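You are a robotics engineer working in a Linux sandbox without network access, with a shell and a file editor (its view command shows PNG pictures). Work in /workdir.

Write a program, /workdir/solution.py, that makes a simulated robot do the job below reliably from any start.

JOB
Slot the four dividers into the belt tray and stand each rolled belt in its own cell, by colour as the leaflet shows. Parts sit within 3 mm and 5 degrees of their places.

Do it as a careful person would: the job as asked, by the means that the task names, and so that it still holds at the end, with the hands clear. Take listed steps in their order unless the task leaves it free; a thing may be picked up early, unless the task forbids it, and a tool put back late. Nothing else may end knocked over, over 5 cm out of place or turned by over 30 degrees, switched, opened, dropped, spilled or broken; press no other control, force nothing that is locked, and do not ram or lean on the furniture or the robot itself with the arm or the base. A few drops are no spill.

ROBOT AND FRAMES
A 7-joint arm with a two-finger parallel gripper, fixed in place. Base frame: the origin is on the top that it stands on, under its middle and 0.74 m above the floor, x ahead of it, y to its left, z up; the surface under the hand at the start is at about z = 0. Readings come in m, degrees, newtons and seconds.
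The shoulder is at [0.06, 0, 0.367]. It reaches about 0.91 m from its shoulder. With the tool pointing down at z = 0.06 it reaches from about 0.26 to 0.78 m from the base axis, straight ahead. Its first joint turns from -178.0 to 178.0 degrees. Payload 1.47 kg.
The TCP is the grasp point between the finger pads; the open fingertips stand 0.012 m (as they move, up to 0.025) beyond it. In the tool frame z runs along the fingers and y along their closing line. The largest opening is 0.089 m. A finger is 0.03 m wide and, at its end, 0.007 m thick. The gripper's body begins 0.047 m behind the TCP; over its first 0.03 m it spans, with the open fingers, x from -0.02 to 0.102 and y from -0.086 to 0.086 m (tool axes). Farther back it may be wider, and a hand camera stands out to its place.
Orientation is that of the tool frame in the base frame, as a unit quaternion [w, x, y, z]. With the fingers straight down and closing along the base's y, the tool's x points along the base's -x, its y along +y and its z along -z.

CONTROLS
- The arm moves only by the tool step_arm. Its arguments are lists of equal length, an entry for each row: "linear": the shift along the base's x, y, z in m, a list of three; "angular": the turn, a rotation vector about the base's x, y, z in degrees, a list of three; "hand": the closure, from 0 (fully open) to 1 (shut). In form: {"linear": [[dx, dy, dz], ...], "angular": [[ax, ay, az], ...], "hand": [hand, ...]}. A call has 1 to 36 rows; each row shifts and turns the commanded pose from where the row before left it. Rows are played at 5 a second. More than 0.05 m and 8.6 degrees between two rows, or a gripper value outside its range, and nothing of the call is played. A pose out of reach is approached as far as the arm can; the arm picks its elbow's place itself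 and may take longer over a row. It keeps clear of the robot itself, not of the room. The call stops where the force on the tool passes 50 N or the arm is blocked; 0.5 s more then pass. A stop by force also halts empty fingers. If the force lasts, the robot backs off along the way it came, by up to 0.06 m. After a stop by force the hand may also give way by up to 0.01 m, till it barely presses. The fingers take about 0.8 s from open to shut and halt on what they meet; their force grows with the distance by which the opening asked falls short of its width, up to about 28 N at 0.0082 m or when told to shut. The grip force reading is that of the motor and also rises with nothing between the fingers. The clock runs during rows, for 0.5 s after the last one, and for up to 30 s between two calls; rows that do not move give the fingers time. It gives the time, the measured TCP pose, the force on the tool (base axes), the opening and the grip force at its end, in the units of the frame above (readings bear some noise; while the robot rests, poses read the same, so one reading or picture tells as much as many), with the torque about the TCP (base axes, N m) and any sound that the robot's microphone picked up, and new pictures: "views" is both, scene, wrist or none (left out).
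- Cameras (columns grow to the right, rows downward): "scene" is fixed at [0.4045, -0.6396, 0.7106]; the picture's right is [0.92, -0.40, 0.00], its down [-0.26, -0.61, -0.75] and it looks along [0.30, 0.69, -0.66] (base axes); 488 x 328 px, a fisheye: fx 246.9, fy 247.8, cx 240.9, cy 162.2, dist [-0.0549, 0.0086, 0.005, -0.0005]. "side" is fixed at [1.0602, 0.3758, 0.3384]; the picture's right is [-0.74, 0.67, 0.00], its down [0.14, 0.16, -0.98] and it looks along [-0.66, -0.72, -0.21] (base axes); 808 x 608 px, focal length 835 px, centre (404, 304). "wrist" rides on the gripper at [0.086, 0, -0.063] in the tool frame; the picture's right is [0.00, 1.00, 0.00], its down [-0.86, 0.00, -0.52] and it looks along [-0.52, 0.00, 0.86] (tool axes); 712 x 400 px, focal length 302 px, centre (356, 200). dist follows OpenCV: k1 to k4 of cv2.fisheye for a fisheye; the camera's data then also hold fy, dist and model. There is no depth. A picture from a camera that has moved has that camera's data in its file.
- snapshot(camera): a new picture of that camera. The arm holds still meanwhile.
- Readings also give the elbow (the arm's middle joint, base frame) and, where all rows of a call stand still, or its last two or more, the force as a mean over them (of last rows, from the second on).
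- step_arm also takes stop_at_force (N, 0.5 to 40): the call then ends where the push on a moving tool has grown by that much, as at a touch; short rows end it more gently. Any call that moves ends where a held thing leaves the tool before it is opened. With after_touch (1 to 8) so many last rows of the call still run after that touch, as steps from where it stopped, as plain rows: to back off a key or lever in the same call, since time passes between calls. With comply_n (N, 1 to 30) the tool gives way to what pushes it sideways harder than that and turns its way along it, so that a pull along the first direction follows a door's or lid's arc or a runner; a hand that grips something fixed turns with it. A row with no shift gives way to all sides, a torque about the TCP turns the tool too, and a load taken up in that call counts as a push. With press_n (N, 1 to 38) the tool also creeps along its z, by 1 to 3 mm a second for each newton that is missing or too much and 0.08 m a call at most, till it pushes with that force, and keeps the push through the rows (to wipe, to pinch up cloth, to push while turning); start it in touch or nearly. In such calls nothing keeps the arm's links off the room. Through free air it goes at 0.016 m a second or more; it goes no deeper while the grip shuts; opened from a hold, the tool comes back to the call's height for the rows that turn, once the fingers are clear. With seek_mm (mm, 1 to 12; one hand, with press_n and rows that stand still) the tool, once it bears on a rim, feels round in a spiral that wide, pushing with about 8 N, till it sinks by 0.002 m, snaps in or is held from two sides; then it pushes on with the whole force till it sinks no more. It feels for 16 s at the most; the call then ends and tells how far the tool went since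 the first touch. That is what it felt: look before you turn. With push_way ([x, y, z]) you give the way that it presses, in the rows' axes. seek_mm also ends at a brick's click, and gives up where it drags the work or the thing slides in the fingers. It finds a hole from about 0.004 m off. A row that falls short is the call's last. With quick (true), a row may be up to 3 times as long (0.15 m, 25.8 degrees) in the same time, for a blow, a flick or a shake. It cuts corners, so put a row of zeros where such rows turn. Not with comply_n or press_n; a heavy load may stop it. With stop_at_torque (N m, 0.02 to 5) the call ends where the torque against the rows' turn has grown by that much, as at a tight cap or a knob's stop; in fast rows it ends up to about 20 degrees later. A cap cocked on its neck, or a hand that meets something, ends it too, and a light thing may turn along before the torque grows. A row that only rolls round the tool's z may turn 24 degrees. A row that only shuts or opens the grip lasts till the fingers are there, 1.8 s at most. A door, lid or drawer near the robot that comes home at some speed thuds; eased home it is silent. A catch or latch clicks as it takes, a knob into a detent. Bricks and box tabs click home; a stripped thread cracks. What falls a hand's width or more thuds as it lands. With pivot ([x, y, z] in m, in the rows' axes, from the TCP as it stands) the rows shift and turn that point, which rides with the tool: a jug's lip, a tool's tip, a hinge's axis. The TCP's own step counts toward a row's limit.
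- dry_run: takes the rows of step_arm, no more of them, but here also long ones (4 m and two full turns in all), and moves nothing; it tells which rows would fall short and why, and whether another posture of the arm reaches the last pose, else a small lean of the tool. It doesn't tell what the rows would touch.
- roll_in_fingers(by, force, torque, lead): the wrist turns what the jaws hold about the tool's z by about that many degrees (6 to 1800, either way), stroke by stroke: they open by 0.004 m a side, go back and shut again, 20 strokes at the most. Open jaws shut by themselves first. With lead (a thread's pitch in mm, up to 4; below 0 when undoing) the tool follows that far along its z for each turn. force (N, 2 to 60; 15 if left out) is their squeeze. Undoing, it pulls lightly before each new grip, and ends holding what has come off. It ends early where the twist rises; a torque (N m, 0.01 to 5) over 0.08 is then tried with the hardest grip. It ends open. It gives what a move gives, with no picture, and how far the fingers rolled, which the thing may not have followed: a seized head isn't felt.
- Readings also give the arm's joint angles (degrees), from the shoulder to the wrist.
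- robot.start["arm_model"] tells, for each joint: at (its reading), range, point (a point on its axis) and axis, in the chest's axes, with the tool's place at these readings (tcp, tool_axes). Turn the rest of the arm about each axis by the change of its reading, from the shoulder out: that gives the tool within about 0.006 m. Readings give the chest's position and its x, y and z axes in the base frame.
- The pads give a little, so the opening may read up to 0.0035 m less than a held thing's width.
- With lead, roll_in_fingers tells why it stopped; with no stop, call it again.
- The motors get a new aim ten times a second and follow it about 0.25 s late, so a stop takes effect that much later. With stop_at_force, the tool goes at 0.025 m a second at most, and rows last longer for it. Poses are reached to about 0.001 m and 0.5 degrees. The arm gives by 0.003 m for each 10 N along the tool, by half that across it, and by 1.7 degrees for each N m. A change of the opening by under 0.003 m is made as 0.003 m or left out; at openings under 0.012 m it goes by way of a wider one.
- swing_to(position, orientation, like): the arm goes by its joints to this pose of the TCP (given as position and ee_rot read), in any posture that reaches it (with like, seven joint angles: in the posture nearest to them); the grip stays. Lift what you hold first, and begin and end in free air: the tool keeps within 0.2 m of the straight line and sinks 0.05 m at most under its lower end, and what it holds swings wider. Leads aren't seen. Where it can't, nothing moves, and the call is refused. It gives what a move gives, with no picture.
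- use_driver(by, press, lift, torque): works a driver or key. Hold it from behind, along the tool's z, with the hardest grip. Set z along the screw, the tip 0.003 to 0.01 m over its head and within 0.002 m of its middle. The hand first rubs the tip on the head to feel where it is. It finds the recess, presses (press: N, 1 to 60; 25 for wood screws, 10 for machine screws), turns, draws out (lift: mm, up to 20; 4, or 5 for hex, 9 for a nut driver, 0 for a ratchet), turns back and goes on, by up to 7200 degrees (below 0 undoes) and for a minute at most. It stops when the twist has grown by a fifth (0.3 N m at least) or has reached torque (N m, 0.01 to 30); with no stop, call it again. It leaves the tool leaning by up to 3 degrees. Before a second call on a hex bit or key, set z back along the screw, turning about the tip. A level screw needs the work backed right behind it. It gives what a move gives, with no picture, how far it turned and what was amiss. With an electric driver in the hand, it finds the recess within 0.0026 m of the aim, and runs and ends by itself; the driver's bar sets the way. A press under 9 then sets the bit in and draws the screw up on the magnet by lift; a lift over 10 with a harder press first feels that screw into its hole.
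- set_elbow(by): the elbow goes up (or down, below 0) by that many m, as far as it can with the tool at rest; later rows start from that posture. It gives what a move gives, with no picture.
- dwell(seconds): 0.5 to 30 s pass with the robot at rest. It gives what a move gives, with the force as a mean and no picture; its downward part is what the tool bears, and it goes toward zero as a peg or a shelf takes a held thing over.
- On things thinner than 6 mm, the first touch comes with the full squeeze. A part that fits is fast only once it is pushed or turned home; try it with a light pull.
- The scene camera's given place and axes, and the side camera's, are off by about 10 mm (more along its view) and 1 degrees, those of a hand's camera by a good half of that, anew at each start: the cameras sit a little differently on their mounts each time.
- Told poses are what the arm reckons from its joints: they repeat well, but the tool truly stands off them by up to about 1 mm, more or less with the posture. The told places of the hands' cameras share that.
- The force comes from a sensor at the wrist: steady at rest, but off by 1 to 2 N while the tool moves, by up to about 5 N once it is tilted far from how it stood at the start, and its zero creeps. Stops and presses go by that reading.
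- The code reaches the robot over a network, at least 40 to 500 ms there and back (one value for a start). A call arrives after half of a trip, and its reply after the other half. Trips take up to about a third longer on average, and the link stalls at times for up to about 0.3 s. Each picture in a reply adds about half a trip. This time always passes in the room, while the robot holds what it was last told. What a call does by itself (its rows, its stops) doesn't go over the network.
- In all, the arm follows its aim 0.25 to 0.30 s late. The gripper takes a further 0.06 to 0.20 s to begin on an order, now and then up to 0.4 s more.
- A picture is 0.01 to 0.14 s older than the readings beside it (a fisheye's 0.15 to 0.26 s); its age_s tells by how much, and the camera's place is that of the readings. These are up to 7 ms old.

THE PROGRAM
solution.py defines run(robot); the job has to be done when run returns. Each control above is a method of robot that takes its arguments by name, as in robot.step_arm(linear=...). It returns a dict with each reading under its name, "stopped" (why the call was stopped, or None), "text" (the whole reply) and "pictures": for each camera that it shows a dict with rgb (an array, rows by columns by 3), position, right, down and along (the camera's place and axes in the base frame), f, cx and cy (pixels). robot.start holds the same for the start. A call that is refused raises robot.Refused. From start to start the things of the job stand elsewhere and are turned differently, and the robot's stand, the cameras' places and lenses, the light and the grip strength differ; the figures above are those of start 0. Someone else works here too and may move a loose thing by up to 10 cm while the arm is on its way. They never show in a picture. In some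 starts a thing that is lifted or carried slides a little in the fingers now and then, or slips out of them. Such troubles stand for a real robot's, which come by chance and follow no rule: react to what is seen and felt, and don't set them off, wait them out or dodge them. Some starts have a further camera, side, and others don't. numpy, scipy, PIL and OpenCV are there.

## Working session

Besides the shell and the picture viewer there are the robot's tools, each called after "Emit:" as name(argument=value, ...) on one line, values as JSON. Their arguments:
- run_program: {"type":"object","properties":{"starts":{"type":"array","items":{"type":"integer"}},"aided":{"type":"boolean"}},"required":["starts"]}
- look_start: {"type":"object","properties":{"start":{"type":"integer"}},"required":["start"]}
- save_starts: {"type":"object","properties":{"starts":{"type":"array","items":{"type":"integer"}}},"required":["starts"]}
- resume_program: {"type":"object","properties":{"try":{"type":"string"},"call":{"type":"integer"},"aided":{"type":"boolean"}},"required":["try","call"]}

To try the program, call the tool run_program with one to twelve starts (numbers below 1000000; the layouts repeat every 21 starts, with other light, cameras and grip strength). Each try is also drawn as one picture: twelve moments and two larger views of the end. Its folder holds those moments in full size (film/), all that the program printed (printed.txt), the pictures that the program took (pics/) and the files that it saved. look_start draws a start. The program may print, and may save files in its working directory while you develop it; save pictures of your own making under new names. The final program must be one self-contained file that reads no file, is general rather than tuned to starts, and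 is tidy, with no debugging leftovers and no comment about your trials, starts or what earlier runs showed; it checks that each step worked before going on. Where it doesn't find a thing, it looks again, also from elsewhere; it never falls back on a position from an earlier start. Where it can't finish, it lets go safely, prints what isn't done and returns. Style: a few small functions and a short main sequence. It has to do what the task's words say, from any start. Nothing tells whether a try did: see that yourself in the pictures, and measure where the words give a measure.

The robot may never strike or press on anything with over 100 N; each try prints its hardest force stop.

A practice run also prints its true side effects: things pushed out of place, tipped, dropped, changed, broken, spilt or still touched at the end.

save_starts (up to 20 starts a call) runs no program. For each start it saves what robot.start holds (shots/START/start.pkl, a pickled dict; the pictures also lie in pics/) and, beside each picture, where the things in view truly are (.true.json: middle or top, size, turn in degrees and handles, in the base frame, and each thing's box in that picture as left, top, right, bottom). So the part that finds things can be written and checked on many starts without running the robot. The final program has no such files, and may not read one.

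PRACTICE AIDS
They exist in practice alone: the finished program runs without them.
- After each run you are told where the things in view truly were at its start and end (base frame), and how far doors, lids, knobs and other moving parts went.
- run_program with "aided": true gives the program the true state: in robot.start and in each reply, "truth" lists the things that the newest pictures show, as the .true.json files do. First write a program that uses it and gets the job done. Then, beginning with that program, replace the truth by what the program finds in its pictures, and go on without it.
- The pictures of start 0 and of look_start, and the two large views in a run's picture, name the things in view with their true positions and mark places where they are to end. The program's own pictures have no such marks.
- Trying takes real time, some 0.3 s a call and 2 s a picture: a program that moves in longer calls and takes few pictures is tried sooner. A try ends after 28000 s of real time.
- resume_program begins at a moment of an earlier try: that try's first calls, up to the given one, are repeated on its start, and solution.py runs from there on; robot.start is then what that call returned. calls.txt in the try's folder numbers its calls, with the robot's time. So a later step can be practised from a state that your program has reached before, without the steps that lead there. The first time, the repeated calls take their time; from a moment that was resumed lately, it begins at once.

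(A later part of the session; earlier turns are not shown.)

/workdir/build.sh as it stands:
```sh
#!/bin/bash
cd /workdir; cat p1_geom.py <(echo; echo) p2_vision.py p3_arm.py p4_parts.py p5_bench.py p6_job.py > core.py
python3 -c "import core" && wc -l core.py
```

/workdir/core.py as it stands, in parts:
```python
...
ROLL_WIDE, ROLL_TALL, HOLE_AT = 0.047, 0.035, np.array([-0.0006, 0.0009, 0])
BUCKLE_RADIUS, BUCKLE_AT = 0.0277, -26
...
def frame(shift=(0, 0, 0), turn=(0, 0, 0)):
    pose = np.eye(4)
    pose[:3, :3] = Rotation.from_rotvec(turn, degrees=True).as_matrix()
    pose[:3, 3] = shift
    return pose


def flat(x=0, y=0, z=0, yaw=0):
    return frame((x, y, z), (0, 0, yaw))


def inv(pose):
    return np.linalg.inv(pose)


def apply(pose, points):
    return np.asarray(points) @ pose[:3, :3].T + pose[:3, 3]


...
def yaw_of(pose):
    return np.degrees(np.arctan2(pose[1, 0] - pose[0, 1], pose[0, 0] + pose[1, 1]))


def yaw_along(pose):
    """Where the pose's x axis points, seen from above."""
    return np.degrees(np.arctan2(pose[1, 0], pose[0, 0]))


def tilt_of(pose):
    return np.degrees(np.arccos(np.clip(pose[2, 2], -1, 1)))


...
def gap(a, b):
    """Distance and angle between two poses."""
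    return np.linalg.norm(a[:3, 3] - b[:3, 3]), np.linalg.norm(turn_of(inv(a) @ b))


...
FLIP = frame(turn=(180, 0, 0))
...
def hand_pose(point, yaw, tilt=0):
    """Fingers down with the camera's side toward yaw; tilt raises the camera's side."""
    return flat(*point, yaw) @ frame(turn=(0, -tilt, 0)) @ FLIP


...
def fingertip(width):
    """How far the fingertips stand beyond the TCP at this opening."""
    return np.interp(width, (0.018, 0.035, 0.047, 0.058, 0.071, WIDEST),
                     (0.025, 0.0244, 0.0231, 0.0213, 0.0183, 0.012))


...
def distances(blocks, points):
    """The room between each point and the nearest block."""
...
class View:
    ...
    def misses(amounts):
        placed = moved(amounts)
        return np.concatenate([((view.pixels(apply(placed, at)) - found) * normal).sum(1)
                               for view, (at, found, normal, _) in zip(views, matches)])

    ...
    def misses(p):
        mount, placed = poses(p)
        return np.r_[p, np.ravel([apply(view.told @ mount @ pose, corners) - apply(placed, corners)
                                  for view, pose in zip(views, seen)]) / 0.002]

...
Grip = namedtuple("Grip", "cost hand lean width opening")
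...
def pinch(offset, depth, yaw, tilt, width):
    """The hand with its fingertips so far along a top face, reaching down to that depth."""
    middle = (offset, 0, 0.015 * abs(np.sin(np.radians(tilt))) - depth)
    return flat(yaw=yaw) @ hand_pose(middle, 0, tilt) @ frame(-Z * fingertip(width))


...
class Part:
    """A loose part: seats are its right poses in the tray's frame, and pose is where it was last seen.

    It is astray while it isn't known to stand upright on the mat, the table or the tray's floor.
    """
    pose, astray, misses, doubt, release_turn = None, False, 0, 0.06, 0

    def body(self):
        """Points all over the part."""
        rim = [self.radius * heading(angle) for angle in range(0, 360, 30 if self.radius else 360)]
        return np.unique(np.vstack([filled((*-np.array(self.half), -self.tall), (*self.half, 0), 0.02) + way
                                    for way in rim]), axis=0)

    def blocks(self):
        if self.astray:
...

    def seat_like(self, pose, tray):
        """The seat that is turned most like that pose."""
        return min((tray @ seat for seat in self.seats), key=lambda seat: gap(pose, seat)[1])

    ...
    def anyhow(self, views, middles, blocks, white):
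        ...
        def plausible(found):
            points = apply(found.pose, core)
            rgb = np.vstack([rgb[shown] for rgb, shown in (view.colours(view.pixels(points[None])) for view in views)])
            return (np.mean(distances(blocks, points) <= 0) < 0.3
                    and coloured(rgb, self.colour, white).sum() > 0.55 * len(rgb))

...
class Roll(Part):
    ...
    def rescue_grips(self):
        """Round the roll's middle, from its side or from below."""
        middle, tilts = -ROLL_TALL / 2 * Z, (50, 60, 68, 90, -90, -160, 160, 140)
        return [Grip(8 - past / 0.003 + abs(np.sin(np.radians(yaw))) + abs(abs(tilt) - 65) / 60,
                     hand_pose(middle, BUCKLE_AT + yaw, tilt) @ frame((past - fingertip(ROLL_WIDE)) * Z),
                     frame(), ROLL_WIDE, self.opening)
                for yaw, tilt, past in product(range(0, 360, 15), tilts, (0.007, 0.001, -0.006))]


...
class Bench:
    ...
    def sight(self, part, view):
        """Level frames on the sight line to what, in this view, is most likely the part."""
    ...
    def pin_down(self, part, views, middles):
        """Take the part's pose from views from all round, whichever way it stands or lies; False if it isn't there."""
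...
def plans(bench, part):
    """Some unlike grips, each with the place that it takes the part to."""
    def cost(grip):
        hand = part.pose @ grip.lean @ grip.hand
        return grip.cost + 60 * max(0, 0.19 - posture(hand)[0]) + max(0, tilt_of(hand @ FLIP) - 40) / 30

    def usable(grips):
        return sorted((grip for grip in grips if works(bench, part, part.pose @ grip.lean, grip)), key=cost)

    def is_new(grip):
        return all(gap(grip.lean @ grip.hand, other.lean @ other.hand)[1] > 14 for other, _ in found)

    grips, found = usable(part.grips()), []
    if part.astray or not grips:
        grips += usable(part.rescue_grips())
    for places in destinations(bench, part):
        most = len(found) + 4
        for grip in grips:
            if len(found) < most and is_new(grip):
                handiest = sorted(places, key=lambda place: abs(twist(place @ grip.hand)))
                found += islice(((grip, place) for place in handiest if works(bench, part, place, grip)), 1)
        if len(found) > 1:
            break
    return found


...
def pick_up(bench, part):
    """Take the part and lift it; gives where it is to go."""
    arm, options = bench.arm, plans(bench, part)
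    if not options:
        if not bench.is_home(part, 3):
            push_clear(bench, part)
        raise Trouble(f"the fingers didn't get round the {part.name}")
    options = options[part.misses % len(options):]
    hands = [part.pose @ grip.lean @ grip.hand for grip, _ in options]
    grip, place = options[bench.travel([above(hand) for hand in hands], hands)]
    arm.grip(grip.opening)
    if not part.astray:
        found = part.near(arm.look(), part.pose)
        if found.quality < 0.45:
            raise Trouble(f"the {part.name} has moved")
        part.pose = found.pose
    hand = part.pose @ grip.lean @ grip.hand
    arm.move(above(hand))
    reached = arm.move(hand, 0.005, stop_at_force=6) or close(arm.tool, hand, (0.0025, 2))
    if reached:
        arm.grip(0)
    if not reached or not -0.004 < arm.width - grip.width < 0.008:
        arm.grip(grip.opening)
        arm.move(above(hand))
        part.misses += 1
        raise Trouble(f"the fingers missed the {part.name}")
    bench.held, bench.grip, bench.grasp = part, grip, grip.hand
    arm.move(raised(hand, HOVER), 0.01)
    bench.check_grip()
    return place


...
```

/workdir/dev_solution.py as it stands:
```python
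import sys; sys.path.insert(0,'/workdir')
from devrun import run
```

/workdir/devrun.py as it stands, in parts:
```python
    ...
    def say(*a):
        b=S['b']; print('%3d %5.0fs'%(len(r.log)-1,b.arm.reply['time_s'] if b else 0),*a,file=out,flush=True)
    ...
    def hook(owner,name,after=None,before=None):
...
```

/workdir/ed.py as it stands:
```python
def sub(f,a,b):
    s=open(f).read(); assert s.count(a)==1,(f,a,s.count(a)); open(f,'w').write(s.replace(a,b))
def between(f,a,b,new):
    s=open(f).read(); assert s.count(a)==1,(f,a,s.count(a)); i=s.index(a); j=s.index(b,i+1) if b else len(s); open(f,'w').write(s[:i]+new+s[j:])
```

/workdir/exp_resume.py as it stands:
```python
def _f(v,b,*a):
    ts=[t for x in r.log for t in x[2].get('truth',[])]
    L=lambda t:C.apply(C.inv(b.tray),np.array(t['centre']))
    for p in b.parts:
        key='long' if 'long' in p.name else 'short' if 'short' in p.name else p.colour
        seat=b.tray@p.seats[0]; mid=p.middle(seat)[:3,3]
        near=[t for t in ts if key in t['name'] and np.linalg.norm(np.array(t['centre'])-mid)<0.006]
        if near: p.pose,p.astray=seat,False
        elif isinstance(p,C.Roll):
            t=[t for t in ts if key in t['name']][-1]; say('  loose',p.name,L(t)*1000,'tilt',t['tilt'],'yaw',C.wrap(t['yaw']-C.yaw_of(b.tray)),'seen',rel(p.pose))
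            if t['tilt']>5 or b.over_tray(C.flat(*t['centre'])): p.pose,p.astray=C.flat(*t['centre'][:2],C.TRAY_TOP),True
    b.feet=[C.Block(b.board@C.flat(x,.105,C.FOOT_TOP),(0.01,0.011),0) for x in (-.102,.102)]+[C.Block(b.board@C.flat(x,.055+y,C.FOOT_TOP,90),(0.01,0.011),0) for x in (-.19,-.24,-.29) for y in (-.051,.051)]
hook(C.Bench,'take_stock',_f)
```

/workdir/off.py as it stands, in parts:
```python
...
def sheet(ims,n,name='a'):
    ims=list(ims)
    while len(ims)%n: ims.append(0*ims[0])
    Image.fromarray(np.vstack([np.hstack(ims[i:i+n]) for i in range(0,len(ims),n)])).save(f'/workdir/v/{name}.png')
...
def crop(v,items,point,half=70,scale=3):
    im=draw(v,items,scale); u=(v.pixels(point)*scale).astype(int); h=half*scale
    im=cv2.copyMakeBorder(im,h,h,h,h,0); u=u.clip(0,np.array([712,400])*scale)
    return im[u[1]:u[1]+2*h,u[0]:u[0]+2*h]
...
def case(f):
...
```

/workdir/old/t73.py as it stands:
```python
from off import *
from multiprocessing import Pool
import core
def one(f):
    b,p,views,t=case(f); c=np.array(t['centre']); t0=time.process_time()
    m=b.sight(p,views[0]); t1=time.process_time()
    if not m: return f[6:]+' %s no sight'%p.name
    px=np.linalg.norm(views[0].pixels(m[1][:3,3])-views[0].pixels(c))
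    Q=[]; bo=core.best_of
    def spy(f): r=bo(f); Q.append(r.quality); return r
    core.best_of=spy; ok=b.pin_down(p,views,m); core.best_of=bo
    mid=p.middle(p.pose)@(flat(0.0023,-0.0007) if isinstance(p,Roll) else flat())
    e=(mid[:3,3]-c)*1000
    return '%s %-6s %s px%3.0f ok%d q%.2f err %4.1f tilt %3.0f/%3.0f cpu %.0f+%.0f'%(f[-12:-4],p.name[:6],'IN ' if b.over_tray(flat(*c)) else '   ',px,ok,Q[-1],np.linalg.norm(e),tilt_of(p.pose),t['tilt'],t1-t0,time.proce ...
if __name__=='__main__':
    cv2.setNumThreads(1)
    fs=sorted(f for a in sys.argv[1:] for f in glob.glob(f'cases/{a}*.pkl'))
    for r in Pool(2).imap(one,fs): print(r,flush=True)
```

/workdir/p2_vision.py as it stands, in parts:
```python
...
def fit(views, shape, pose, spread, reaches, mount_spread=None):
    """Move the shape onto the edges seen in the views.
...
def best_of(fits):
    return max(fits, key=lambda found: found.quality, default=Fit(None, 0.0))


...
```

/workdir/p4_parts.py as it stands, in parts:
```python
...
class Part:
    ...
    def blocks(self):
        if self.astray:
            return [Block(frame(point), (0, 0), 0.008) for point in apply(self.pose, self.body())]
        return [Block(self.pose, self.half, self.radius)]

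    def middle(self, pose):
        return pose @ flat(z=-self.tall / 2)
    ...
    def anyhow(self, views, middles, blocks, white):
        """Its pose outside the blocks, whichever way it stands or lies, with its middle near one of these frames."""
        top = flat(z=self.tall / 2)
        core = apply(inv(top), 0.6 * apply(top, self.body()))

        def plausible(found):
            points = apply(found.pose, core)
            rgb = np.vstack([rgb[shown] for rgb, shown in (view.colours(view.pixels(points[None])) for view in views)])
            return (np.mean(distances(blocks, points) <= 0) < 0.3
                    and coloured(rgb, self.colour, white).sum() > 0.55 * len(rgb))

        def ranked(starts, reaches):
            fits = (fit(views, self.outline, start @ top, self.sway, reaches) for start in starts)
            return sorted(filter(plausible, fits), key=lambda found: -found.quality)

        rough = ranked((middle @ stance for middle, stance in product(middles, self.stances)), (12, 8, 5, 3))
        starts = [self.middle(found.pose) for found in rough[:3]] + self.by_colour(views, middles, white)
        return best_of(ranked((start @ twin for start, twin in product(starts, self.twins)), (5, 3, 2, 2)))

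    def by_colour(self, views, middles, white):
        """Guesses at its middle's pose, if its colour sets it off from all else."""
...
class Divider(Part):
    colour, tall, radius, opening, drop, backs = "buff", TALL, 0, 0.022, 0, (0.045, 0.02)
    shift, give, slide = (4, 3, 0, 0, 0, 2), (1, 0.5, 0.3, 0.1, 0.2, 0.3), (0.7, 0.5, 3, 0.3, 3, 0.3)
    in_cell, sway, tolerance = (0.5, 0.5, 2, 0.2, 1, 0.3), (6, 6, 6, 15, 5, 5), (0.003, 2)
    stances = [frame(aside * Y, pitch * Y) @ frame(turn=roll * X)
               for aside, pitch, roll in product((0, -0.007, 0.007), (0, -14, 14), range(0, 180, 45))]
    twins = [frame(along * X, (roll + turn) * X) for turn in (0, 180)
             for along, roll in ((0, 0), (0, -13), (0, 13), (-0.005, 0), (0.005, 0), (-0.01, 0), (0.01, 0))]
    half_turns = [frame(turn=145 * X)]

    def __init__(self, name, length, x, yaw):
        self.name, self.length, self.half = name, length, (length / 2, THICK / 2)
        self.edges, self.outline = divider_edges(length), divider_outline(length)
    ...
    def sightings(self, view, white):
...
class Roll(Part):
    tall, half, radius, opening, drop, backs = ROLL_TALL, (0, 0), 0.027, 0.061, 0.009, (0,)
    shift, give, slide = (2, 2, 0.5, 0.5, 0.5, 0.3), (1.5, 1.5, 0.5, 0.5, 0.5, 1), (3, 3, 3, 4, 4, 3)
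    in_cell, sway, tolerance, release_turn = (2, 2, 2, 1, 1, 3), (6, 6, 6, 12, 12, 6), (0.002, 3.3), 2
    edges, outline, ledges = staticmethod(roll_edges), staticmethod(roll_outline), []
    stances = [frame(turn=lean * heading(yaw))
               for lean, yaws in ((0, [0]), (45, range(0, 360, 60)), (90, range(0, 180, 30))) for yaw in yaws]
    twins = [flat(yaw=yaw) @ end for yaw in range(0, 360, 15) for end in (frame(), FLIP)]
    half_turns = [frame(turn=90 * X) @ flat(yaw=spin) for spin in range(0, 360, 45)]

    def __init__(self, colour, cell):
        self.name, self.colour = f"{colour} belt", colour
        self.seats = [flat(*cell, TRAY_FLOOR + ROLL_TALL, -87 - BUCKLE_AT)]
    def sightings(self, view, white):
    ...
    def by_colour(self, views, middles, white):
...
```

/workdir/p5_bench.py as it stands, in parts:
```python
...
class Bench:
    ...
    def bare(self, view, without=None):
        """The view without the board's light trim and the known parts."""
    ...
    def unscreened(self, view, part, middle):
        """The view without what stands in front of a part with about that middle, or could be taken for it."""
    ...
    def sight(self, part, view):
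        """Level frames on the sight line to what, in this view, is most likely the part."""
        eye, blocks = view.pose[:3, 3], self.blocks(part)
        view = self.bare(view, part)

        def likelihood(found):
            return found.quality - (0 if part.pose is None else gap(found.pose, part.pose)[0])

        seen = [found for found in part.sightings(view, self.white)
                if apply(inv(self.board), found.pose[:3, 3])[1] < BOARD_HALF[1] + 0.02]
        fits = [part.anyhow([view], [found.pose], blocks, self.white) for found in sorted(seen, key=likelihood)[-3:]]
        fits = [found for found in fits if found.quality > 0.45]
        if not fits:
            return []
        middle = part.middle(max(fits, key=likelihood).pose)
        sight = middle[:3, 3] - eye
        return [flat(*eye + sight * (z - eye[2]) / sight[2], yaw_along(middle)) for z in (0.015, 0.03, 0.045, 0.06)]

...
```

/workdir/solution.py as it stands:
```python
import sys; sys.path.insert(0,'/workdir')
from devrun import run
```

```bash
cd /workdir && python3 - <<'EOF'
from ed import *
sub('p4_parts.py','''        def ranked(starts, reaches):
            fits = (fit(views, self.outline, start @ top, self.sway, reaches) for start in starts)
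''','''        def ranked(starts, spread, reaches):
            fits = (fit(views, self.outline, start @ top, spread, reaches) for start in starts)
''')
sub('p4_parts.py','''        rough = ranked((middle @ stance for middle, stance in product(middles, self.stances)), (12, 8, 5, 3))
        starts = [self.middle(found.pose) for found in rough[:3]] + self.by_colour(views, middles, white)
        return best_of(ranked((start @ twin for start, twin in product(starts, self.twins)), (5, 3, 2, 2)))
''','''        starts = (middle @ stance for middle, stance in product(middles, self.stances))
        rough = [self.middle(found.pose) for found in ranked(starts, self.sway, (12, 8, 5, 3))[:3]]
        starts = (middle @ twin for middle, twin in product(rough + self.by_colour(views, middles, white), self.twins))
        return best_of(ranked(starts, self.twin_sway, (5, 3, 2, 2)))
''')
sub('p4_parts.py','''    in_cell, sway, tolerance = (0.5, 0.5, 2, 0.2, 1, 0.3), (6, 6, 6, 15, 5, 5), (0.003, 2)
''','''    in_cell, tolerance = (0.5, 0.5, 2, 0.2, 1, 0.3), (0.003, 2)
    sway = twin_sway = (6, 6, 6, 15, 5, 5)
''')
sub('p4_parts.py','''    in_cell, sway, tolerance, release_turn = (2, 2, 2, 1, 1, 3), (6, 6, 6, 12, 12, 6), (0.002, 3.3), 2
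''','''    in_cell, tolerance, release_turn = (2, 2, 2, 1, 1, 3), (0.002, 3.3), 2
    sway, twin_sway = (6, 6, 6, 12, 12, 6), (1.5, 1.5, 1.5, 3, 3, 6)
''')
EOF
./build.sh; export OMP_NUM_THREADS=1; python3 t73.py 018_start309 018_start310 030 | cut -c1-62 | paste - -
```

```text
1578 core.py
309_0000 purple     px  2 ok1 q0.73 err  0.9 tilt   0/  0 cpu 	309_0001 brown      px  2 ok1 q0.74 err  0.6 tilt   1/  0 cpu 
309_0002 red be     px  5 ok1 q0.78 err  0.8 tilt   0/  0 cpu 	309_0003 yellow     px  4 ok1 q0.76 err  0.6 tilt   1/  0 cpu 
309_0004 white      px  2 ok1 q0.75 err  0.8 tilt   0/  0 cpu 	309_0005 blue b     px  2 ok1 q0.77 err  1.0 tilt  90/ 90 cpu 
310_0000 purple IN  px  5 ok1 q0.67 err  1.0 tilt  90/ 90 cpu 	018_start310_0001.pkl brown belt no sight
310_0002 red be     px  5 ok1 q0.69 err  0.6 tilt  90/ 90 cpu 	310_0003 yellow     px  3 ok1 q0.81 err  0.7 tilt 180/180 cpu 
310_0004 white      px  6 ok1 q0.75 err  0.6 tilt   0/  0 cpu 	018_start310_0005.pkl green belt no sight
310_0006 blue b     px  9 ok1 q0.77 err  1.0 tilt 179/180 cpu 	656_0111 blue b IN  px 18 ok1 q0.69 err  1.8 tilt  90/ 90 cpu 
656_0136 blue b IN  px 11 ok1 q0.71 err  1.9 tilt  90/ 90 cpu 	656_0162 blue b IN  px 14 ok1 q0.69 err  2.4 tilt  90/ 90 cpu 
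656_0185 blue b IN  px 12 ok1 q0.68 err  2.0 tilt  90/ 90 cpu 	656_0208 blue b IN  px  9 ok1 q0.69 err  2.0 tilt  89/ 90 cpu 
656_0231 blue b IN  px 19 ok1 q0.68 err  2.3 tilt  95/ 90 cpu 	656_0247 blue b IN  px 20 ok1 q0.65 err  3.3 tilt  96/ 90 cpu 
656_0278 blue b IN  px 18 ok1 q0.66 err  1.6 tilt  90/ 90 cpu 	656_0294 blue b IN  px  3 ok1 q0.67 err  2.7 tilt  96/ 90 cpu 
656_0313 blue b IN  px 15 ok1 q0.67 err  1.8 tilt  90/ 90 cpu 	656_0330 blue b IN  px 17 ok1 q0.56 err  2.9 tilt  88/ 90 cpu 
656_0349 blue b IN  px 19 ok1 q0.71 err  1.5 tilt  90/ 90 cpu 	656_0370 blue b IN  px 15 ok1 q0.73 err  1.9 tilt  91/ 90 cpu 
656_0386 blue b IN  px 16 ok1 q0.66 err  2.4 tilt  90/ 90 cpu 	656_0401 blue b IN  px  3 ok1 q0.65 err  1.9 tilt  90/ 90 cpu 
656_0419 blue b IN  px 17 ok1 q0.55 err  6.2 tilt  93/ 90 cpu 	656_0447 blue b     px 11 ok1 q0.69 err  1.1 tilt  90/ 90 cpu 
656_0472 blue b     px  3 ok1 q0.70 err  0.9 tilt  90/ 90 cpu 	656_0504 blue b     px  0 ok1 q0.70 err  1.6 tilt  90/ 90 cpu 
```

```bash
cd /workdir; python3 - <<'EOF'
from ed import *
sub('p4_parts.py',"(1.5, 1.5, 1.5, 3, 3, 6)","(2, 2, 2, 6, 6, 6)")
sub('p5_bench.py','''        eye, blocks = view.pose[:3, 3], self.blocks(part)
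        view = self.bare(view, part)

''','''        eye, blocks = view.pose[:3, 3], self.blocks(part)

''')
sub('p5_bench.py','''        seen = [found for found in part.sightings(view, self.white)
''','''        seen = [found for found in part.sightings(self.bare(view, part), self.white)
''')
sub('p5_bench.py','''        fits = [part.anyhow([view], [found.pose], blocks, self.white) for found in sorted(seen, key=likelihood)[-3:]]
''','''        fits = [part.anyhow([self.unscreened(view, part, found.pose)], [found.pose], blocks, self.white)
                for found in sorted(seen, key=likelihood)[-3:]]
''')
EOF
./build.sh; export OMP_NUM_THREADS=1; timeout 560 python3 t73.py 018_start309 018_start310 030 | cut -c1-57 | paste - -
```

```text
1578 core.py
309_0000 purple     px  4 ok1 q0.73 err  0.9 tilt   0/  0	309_0001 brown      px  3 ok1 q0.75 err  0.7 tilt   0/  0
309_0002 red be     px  1 ok1 q0.78 err  0.8 tilt   0/  0	309_0003 yellow     px  2 ok1 q0.76 err  0.6 tilt   0/  0
309_0004 white      px  1 ok1 q0.75 err  0.8 tilt   0/  0	309_0005 blue b     px  3 ok1 q0.77 err  1.0 tilt  90/ 90
310_0000 purple IN  px  2 ok1 q0.67 err  1.0 tilt  90/ 90	018_start310_0001.pkl brown belt no sight
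310_0002 red be     px  5 ok1 q0.69 err  0.6 tilt  90/ 90	310_0003 yellow     px  2 ok1 q0.81 err  0.6 tilt 180/180
310_0004 white      px 13 ok0 q0.44 err 86.3 tilt   0/  0	018_start310_0005.pkl green belt no sight
310_0006 blue b     px  9 ok1 q0.77 err  1.0 tilt 179/180	656_0111 blue b IN  px  0 ok1 q0.68 err  1.9 tilt  90/ 90
656_0136 blue b IN  px  1 ok1 q0.71 err  1.8 tilt  90/ 90	656_0162 blue b IN  px  3 ok1 q0.69 err  2.4 tilt  90/ 90
656_0185 blue b IN  px  2 ok1 q0.69 err  2.0 tilt  90/ 90	656_0208 blue b IN  px 18 ok1 q0.70 err  1.8 tilt  89/ 90
656_0231 blue b IN  px 13 ok1 q0.65 err  2.4 tilt  95/ 90	656_0247 blue b IN  px  3 ok1 q0.66 err  2.7 tilt  84/ 90
656_0278 blue b IN  px  0 ok1 q0.68 err 13.4 tilt  90/ 90	656_0294 blue b IN  px 18 ok1 q0.67 err  2.3 tilt  95/ 90
656_0313 blue b IN  px  3 ok1 q0.69 err  1.8 tilt  91/ 90	656_0330 blue b IN  px  1 ok1 q0.63 err  2.2 tilt  89/ 90
656_0349 blue b IN  px  9 ok1 q0.71 err  1.5 tilt  90/ 90	656_0370 blue b IN  px 19 ok1 q0.73 err  1.9 tilt  91/ 90
656_0386 blue b IN  px 19 ok1 q0.69 err  2.5 tilt  91/ 90	656_0401 blue b IN  px 16 ok1 q0.66 err  1.9 tilt  90/ 90
656_0419 blue b IN  px  2 ok1 q0.61 err  1.9 tilt  89/ 90	656_0447 blue b     px  9 ok1 q0.69 err  1.1 tilt  90/ 90
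656_0472 blue b     px  3 ok1 q0.70 err  0.9 tilt  90/ 90	656_0504 blue b     px  0 ok1 q0.70 err  1.6 tilt  90/ 90
```

```bash
cd /workdir && cat > t74.py <<'EOF'
from off import *
import core
ims=[]
for f in sys.argv[1:]:
    b,p,views,t=case(glob.glob(f'cases/*{f}.pkl')[0]); c=np.array(t['centre'])
    m=b.sight(p,views[0]); print(f,'middles',[((x[:3,3]-c)*1000).round() for x in m])
    vs=[b.unscreened(v,p,m[1]) for v in views]
    print(' colour',[(((x[:3,3]-c)*1000).round(),round(tilt_of(x))) for x in p.by_colour(vs,m,b.white)])
    g=p.anyhow(vs,m,b.blocks(p),b.white); print(' first',g.quality,((p.middle(g.pose)[:3,3]-c)*1000).round(1),tilt_of(g.pose))
    mid=p.middle(g.pose); lower = [flat(*mid[:3, 3] - depth * Z, yaw_along(mid)) for depth in (0, 0.012, 0.024)]
    h=p.anyhow(vs,lower,b.blocks(p),b.white); print(' second',h.quality,((p.middle(h.pose)[:3,3]-c)*1000).round(1),tilt_of(h.pose))
    g=best_of([g,h])
    ims+=[crop(v,[(p.outline,g.pose)],c,55,3) for v in vs[:4]]
sheet(ims,4)
EOF
OMP_NUM_THREADS=1 python3 t74.py 310_0004 656_0278 656_0247
```

```text
310_0004 middles [array([ -2.,   9., -14.]), array([-4., 13.,  1.]), array([-6., 16., 16.]), array([-8., 19., 31.])]
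 colour [(array([ 1., -2.,  5.]), 84), (array([ 3., -1.,  8.]), 68)]
 first 0.43701504400081176 [-2.3  9.7 17.4] 113.57400823024643
 second 0.40063052703410423 [-0.8  7.6 22.9] 70.3019703066839
656_0278 middles [array([ -2.,   2., -26.]), array([ -1.,   1., -11.]), array([ 1., -0.,  4.]), array([ 2., -1., 19.])]
 colour [(array([2., 2., 1.]), 93), (array([2., 1., 1.]), 90)]
 first 0.6645763171333652 [ -3.    3.6 -12.6] 92.10812123317288
 second 0.6763201775240774 [ -3.2   3.3 -11.7] 89.5049969897702
656_0247 middles [array([  3.,   5., -26.]), array([  3.,   3., -11.]), array([3., 1., 4.]), array([ 3., -1., 19.])]
 colour [(array([2., 1., 1.]), 91), (array([ 3.,  2., -1.]), 71)]
 first 0.6148997784168084 [1.9 2.4 2.7] 94.60051518930801
 second 0.6550384448602187 [0.7 2.1 2.3] 84.48189273800999
```

View /workdir/v/a.png

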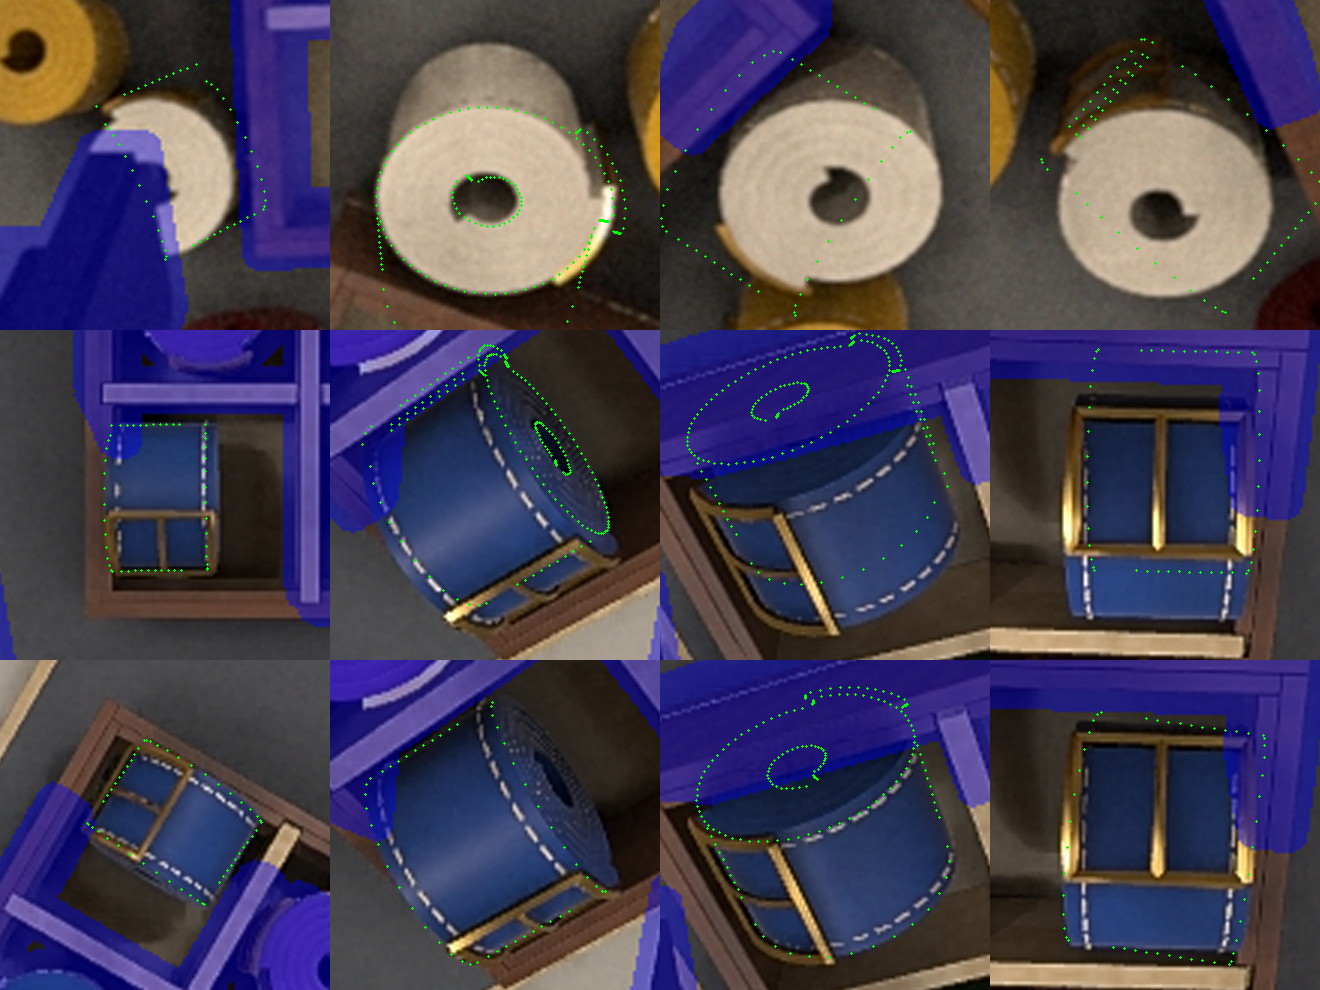

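```bash
cd /workdir && python3 - <<'EOF'
from ed import *
sub('p4_parts.py','''            return (np.mean(distances(blocks, points) <= 0) < 0.3
''','''            return (np.mean(distances(blocks, points + 0.001 * Z) <= 0) < 0.15
''')
sub('p4_parts.py','''        starts = (middle @ stance for middle, stance in product(middles, self.stances))
        rough = [self.middle(found.pose) for found in ranked(starts, self.sway, (12, 8, 5, 3))[:3]]
        starts = (middle @ twin for middle, twin in product(rough + self.by_colour(views, middles, white), self.twins))
        return best_of(ranked(starts, self.twin_sway, (5, 3, 2, 2)))
''','''        guesses = self.by_colour(views, middles, white)
        middles = middles + [flat(*guess[:3, 3]) for guess in guesses[:1]]
        rough = ranked((middle @ stance for middle, stance in product(middles, self.stances)), self.sway, (12, 8, 5, 3))
        guesses += [self.middle(found.pose) for found in rough[:3]]
        twins = (guess @ twin for guess, twin in product(guesses, self.twins))
        return best_of(ranked(twins, self.twin_sway, (5, 3, 2, 2)))
''')
between('p4_parts.py','''        """Round the roll's middle, from its side or from below."""''',None,'''        """Round the roll's middle, from its side or from below, or by its two ends."""
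        middle, tilts, yaws = -ROLL_TALL / 2 * Z, (50, 60, 68, 90, -90, -160, 160, 140), range(0, 360, 15)
        return ([Grip(8 - past / 0.003 + abs(np.sin(np.radians(yaw))) + abs(abs(tilt) - 65) / 60,
                      hand_pose(middle, BUCKLE_AT + yaw, tilt) @ frame((past - fingertip(ROLL_WIDE)) * Z),
                      frame(), ROLL_WIDE, self.opening)
                 for yaw, tilt, past in product(yaws, tilts, (0.007, 0.001, -0.006))]
                + [Grip(7 - past / 0.006, flat(*middle, yaw) @ frame(turn=90 * X) @ pinch(0, past, turn, 0, ROLL_TALL),
                        frame(), ROLL_TALL, ROLL_TALL + 0.014)
                   for yaw, turn, past in product(yaws, (0, 180), (0.004, -0.007, -0.013))])
''')
sub('p4_parts.py','''    pose, astray, misses, doubt, release_turn = None, False, 0, 0.06, 0
''','''    pose, astray, tried, doubt, release_turn = None, False, (), 0.06, 0
''')
sub('p4_parts.py','''    def seat_like(self, pose, tray):''','''    def misses(self):
        """How often the hand has come for it before where it is now."""
        return sum(astray == self.astray and gap(self.middle(pose), self.middle(self.pose))[0] < 0.025
                   for pose, astray in self.tried)

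    def seat_like(self, pose, tray):''')
sub('p6_job.py','''        if len(found) > 1:
            break''','''        if len(found) > max(1, part.misses()):
            break''')
sub('p6_job.py','''    options = options[part.misses % len(options):]
''','''    options = options[part.misses() % len(options):]
    part.tried += ((part.pose, part.astray),)
''')
sub('p6_job.py','''        part.misses += 1
''','')
EOF
./build.sh; awk 'length>120' core.py; grep -n "misses" core.py | grep -v "^4[0-9][0-9]"; export OMP_NUM_THREADS=1; timeout 570 python3 t73.py 018_start310 030 | cut -c1-57 | paste - -
```

```text
1588 core.py
824:    def misses(self):
1364:        if len(found) > max(1, part.misses()):
1408:    options = options[part.misses() % len(options):]
310_0000 purple IN  px  2 ok1 q0.67 err  0.9 tilt  90/ 90	310_0001 brown      px 14 ok1 q0.69 err  1.2 tilt  91/ 90
310_0002 red be     px  5 ok1 q0.69 err  0.6 tilt  90/ 90	310_0003 yellow     px  2 ok1 q0.81 err  0.6 tilt 180/180
310_0004 white      px 13 ok1 q0.75 err  0.5 tilt   0/  0	018_start310_0005.pkl green belt no sight
310_0006 blue b     px  4 ok1 q0.77 err  1.1 tilt 179/180	656_0111 blue b IN  px  0 ok1 q0.68 err  1.9 tilt  90/ 90
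656_0136 blue b IN  px  1 ok1 q0.71 err  1.8 tilt  90/ 90	656_0162 blue b IN  px 20 ok1 q0.69 err  2.4 tilt  90/ 90
656_0185 blue b IN  px  2 ok1 q0.70 err  1.9 tilt  90/ 90	656_0208 blue b IN  px 18 ok1 q0.70 err  1.8 tilt  89/ 90
656_0231 blue b IN  px 13 ok1 q0.65 err  2.4 tilt  95/ 90	656_0247 blue b IN  px  3 ok1 q0.74 err  1.5 tilt  90/ 90
656_0278 blue b IN  px  0 ok1 q0.66 err  1.6 tilt  90/ 90	656_0294 blue b IN  px 18 ok1 q0.67 err  2.6 tilt  91/ 90
656_0313 blue b IN  px  3 ok1 q0.69 err  1.8 tilt  91/ 90	656_0330 blue b IN  px  1 ok1 q0.63 err  2.2 tilt  89/ 90
656_0349 blue b IN  px  9 ok1 q0.71 err  1.5 tilt  90/ 90	656_0370 blue b IN  px 19 ok1 q0.73 err  1.9 tilt  91/ 90
656_0386 blue b IN  px  2 ok1 q0.70 err  2.4 tilt  91/ 90	656_0401 blue b IN  px 16 ok1 q0.66 err  1.9 tilt  90/ 90
656_0419 blue b IN  px  2 ok1 q0.61 err  1.9 tilt  89/ 90	656_0447 blue b     px  9 ok1 q0.69 err  1.1 tilt  90/ 90
656_0472 blue b     px  1 ok1 q0.70 err  0.9 tilt  90/ 90	656_0504 blue b     px  0 ok1 q0.70 err  1.6 tilt  90/ 90
```

```bash
cd /workdir && export OMP_NUM_THREADS=1; timeout 570 python3 t73.py '018_start30[0-8]' | cut -c1-57 | paste - -; cat > t75.py <<'EOF'
from off import *
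def P(p): return '[%.0f %.0f %.0f y%.0f t%.0f]'%(*(p[:3,3]*1000),yaw_of(p),tilt_of(p))
for f in sys.argv[1:]:
    b,p,views,t=case(glob.glob(f'cases/*{f}.pkl')[0]); c=np.array(t['centre'])
    b.pin_down(p,views,[flat(*c+d*Z) for d in (-.01,0)]); 
    for k in (0,2,4):
        p.tried=((p.pose,p.astray),)*k; t0=time.process_time(); o=plans(b,p)
        print(f,k,len(o),'%.0fs'%(time.process_time()-t0),*['(%.1f w%.0f ht%.0f tip z%.0f -> %s)'%(g.cost,g.width*1000,tilt_of(p.pose@g.hand@FLIP),apply(p.pose@g.hand,fingertip(g.width)*Z)[2]*1000,P(inv(b.tray)@pl)) for g,pl in o[k:k+2]])
EOF
python3 t75.py 656_0111 656_0231 > o0.txt & python3 t75.py 310_0000 656_0447 > o1.txt; wait; cat o0.txt o1.txt
```

```text
300_0000 long d     px  1 ok1 q0.70 err  0.6 tilt  90/ 90	301_0000 left s     px  5 ok1 q0.60 err  2.5 tilt   1/  0
301_0001 middle     px 53 ok1 q0.64 err 51.9 tilt   0/ 17	301_0002 right      px 68 ok1 q0.60 err 52.7 tilt   1/ 90
302_0000 left s IN  px 15 ok1 q0.76 err  0.7 tilt   0/  0	302_0001 middle IN  px  1 ok1 q0.76 err  0.3 tilt  89/ 90
018_start302_0002.pkl right short divider no sight	303_0000 long d     px 13 ok1 q0.81 err  0.4 tilt  16/ 17
305_0000 left s IN  px  5 ok1 q0.74 err  1.1 tilt   1/  0	018_start305_0001.pkl middle short divider no sight
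305_0002 right  IN  px173 ok1 q0.84 err 158.9 tilt  66/ 9	306_0000 long d     px  1 ok1 q0.84 err  0.7 tilt  16/ 17
307_0000 left s IN  px  1 ok1 q0.78 err  0.8 tilt  90/ 90	307_0001 middle     px 48 ok1 q0.75 err 56.5 tilt  88/ 37
307_0002 right  IN  px  4 ok1 q0.70 err  1.0 tilt  33/ 33	308_0000 left s     px  6 ok1 q0.64 err  1.2 tilt   1/  0
308_0001 middle IN  px  2 ok1 q0.76 err  1.1 tilt  87/ 90	
656_0111 0 4 28s (9.2 w35 ht15 tip z54 -> [-200 -166 27 y-180 t90]) (9.2 w35 ht15 tip z54 -> [-200 -166 27 y0 t90])
656_0111 2 4 28s (9.2 w35 ht0 tip z54 -> [-200 -166 27 y-180 t90]) (9.2 w35 ht0 tip z54 -> [-200 -166 27 y0 t90])
656_0111 4 4 29s
656_0231 0 4 27s (8.2 w35 ht2 tip z49 -> [-200 -166 26 y-135 t90]) (8.2 w35 ht2 tip z49 -> [-200 -166 26 y45 t90])
656_0231 2 4 28s (9.2 w35 ht30 tip z53 -> [-200 -166 27 y-180 t90]) (9.2 w35 ht30 tip z53 -> [-200 -166 27 y0 t90])
656_0231 4 8 28s (9.2 w35 ht30 tip z53 -> [-200 -166 26 y-135 t90]) (9.2 w35 ht30 tip z53 -> [-200 -166 26 y45 t90])
310_0000 0 4 17s (8.2 w35 ht6 tip z49 -> [-198 -166 27 y0 t90]) (8.2 w35 ht6 tip z49 -> [-198 -166 27 y-180 t90])
310_0000 2 4 17s (8.2 w35 ht9 tip z49 -> [-198 -166 27 y0 t90]) (8.2 w35 ht9 tip z49 -> [-198 -166 27 y-180 t90])
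310_0000 4 8 17s (9.2 w35 ht21 tip z55 -> [-198 -166 27 y0 t90]) (9.2 w35 ht21 tip z55 -> [-198 -166 27 y-180 t90])
656_0447 0 4 1s (6.5 w47 ht31 tip z29 -> [-2 -165 35 y-0 t0]) (6.6 w47 ht30 tip z29 -> [-221 -24 46 y-0 t0])
656_0447 2 4 1s (8.7 w47 ht29 tip z34 -> [-2 -165 35 y-0 t0]) (11.1 w47 ht40 tip z40 -> [-2 -165 35 y-0 t0])
656_0447 4 8 30s (6.3 w35 ht8 tip z31 -> [-202 -164 27 y180 t90]) (6.3 w35 ht8 tip z31 -> [-202 -164 27 y-0 t90])
```

```bash
cd /workdir; cat >> exp_resume.py <<'EOF'
fm=C.fit_mount; C.fit_mount=lambda views,tray:C.Fit(fm(views,tray).pose,1.0)
EOF
cat > exp_white.py <<'EOF'
def _w(v,b,*a):
    p=[p for p in b.parts if 'white' in p.name][0]; p.pose=b.tray@p.seats[0]@C.flat(yaw=6); p.astray=False
    t=[t for x in r.log for t in x[2].get('truth',[]) if 'white' in t['name']][-1]; say('  white',C.apply(C.inv(b.tray),np.array(t['centre']))*1000,t)
hook(C.Bench,'take_stock',_w)
class Stop(BaseException): pass
def _s(b,p):
    S['n']=S.get('n',0)+1
    if S['n']>3 or 'white' not in p.name: raise Stop()
hook(C,'put_home',None,_s)
EOF
echo exp_resume.py exp_white.py > extra.txt; cmp dev_solution.py solution.py
```

```text
(no output)
```

Emit:
resume_program(try="028_start662", call=332, aided=true)

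```text
start 662: the program ran to its end; ended at 741 s after 70 calls; force stops 0; side effects: none; picture: runs/031_start662/film.png
truly, at the start (base frame, m): long divider middle [0.42, -0.395, 0.025], turned 180.0 degrees; short divider middle [0.61, -0.345, 0.025], turned -90.0 degrees; short divider middle [0.66, -0.345, 0.025], turned -90.0 degrees; short divider middle [0.71, -0.345, 0.025], turned -90.0 degrees; purple belt roll middle [0.215, -0.288, 0.029], turned 120.0 degrees; brown belt roll middle [0.733, -0.208, 0.029], turned -66.0 degrees; red belt roll middle [0.22, -0.378, 0.029], turned 114.0 degrees; yellow belt roll middle [0.181, -0.198, 0.029], turned 97.0 degrees; blue belt roll middle [0.619, -0.203, 0.029], turned 132.0 degrees; green belt roll middle [0.129, -0.288, 0.029], turned 140.0 degrees; white belt roll middle [0.114, -0.403, 0.029], turned 123.0 degrees; leaflet middle [0.42, -0.535, 0.133], turned 180.0 degrees; belt tray middle [0.42, -0.255, 0.028], turned 180.0 degrees; belt board middle [0.42, -0.29, 0.01], turned 180.0 degrees
truly, at the end (base frame, m): long divider middle [0.42, -0.256, 0.031], turned 180.0 degrees; short divider middle [0.489, -0.257, 0.031], turned 90.0 degrees; short divider middle [0.42, -0.256, 0.031], turned 90.0 degrees; short divider middle [0.351, -0.256, 0.031], turned -91.0 degrees; purple belt roll middle [0.523, -0.289, 0.035], turned 119.0 degrees; brown belt roll middle [0.454, -0.288, 0.035], turned 119.0 degrees; red belt roll middle [0.385, -0.287, 0.035], turned 119.0 degrees; yellow belt roll middle [0.316, -0.288, 0.035], turned 118.0 degrees; blue belt roll middle [0.619, -0.203, 0.029], turned 132.0 degrees; green belt roll middle [0.129, -0.288, 0.029], turned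 140.0 degrees; white belt roll middle [0.385, -0.219, 0.035], turned 116.0 degrees; belt tray middle [0.42, -0.256, 0.028], turned 180.0 degrees; belt board middle [0.42, -0.29, 0.01], turned 180.0 degrees; leaflet middle [0.42, -0.535, 0.133], turned 180.0 degrees
dev stop Stop
```

```bash
cd /workdir; grep -v "settle" runs/031_start662/trace.txt | cut -c1-260 | head -40
```

```text
  2   574s   unwind [-38.6, -23.4, -1.0, 136.9, -0.3, 41.4, 0.2]
  6   582s find_tray [418.0 -254.0 0.0 y179.3 t0.0]
 21   603s calibrate [419.3 -255.7 0.0 y179.7 t0.0] [-0.34 -0.01 -9.22] [ 0.22 -0.12 -0.41]
 25   618s leaflet [-0.3 34.7 0.0 y0.3 t0.0] ['pur', 'bro', 'red', 'yel', 'whi', 'gre', 'blu']
 34   674s stock lon- lef[-51   0] mid- rig- pur- bro- red- yel- whi- gre[289  37] blu[-199  -49]
 34   674s   loose green belt [290.1   33.71  29.  ] tilt 0 yaw -39.7123393978639 seen [289.9 37.6 46.0 y-179.7 t0.0]
 34   674s   loose blue belt [-199.47  -53.75   29.  ] tilt 0 yaw -47.7123393978639 seen [-199.6 -49.9 46.0 y-179.7 t0.0]
 34   674s   white [ 33.45 -35.58  35.  ] {'name': 'white belt roll', 'centre': [0.386, -0.22, 0.035], 'size': [0.051, 0.047, 0.035], 'yaw': 114.0, 'tilt': 0, 'foot_top_z': [0.017, 0.052]}
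 41   697s   tray True [419.2 -255.9 0.0 y179.8 t0.0] q0.73
 41   697s   inspect long divider [0.46 0.23 0.81] [-0.   -0.23  0.01] ok
 49   710s   tray True [419.1 -256.0 0.1 y179.8 t0.0] q0.73
 49   710s   inspect long divider [0.97 0.35 1.54] [-0.04 -0.35  0.05] ok
 49   710s   inspect left short divider [ 0.23 -0.03  0.02] [-0.02  0.    0.08] ok
 49   710s   inspect middle short divider [0.2  0.22 0.44] [-0.01 -0.04  0.06] ok
 49   710s   inspect right short divider [0.16 0.17 0.53] [-0.01 -0.26 -0.05] ok
 49   710s == PART white belt 
 54   716s   measure white belt [34.1 -33.9 51.9 y-65.4 t0.0] q0.92
 54   716s   plans 4 (2.9 w47 [0.0 0.0 17.9 y-26.0 t0.0] l0 -> [34.5 -34.5 61.0 y-61.0 t0.0])
 58   723s   hover d [-0.12 -0.42  0.26] [ 0.06  0.11 -0.05] q0.83
 60   727s     play True 6 dz -0.3 [0.7, 0.0, 0.1] [-0.01, 0.11, 0.01] 
 62   730s   picked w 0.0468 [0.7, 0.4, -0.7] [-69.2, 12.4, 32.8, 144.9, -16.0, 25.3, -110.7]
 64   732s   in_hand d [-0.14  1.07 -0.6 ] [-0.07 -0.13 -0.25] q0.84
 64   732s   tray True [419.4 -256.0 0.0 y179.7 t0.0] q0.73
 66   736s     play True 4 dz 0.5 [0.5, 0.6, -0.3] [-0.1, 0.07, 0.02] 
 67   737s     play True 4 dz 1.3 [0.4, 0.1, 0.8] [-0.04, 0.05, 0.01] 
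 70   741s   tray True [419.6 -255.9 0.2 y179.7 t0.0] q0.74
 70   741s   measure white belt [34.6 -34.7 51.8 y-63.1 t0.0] q0.83
Traceback (most recent call last):
  File "/workdir/devrun.py", line 32, in run
    try: C.run(r)
         ~~~~~^^^
  File "/workdir/core.py", line 1585, in run
    elif not all(fill(bench, bench.parts[:count]) for count in (1, 4, len(bench.parts))):
             ~~~^^^^^^^^^^^^^^^^^^^^^^^^^^^^^^^^^^^^^^^^^^^^^^^^^^^^^^^^^^^^^^^^^^^^^^^^
  File "/workdir/core.py", line 1585, in <genexpr>
    elif not all(fill(bench, bench.parts[:count]) for count in (1, 4, len(bench.parts))):
                 ~~~~^^^^^^^^^^^^^^^^^^^^^^^^^^^^
  File "/workdir/core.py", line 1567, in fill
    persist(put_home, bench, part, tries=6)
    ~~~~~~~^^^^^^^^^^^^^^^^^^^^^^^^^^^^^^^^
```

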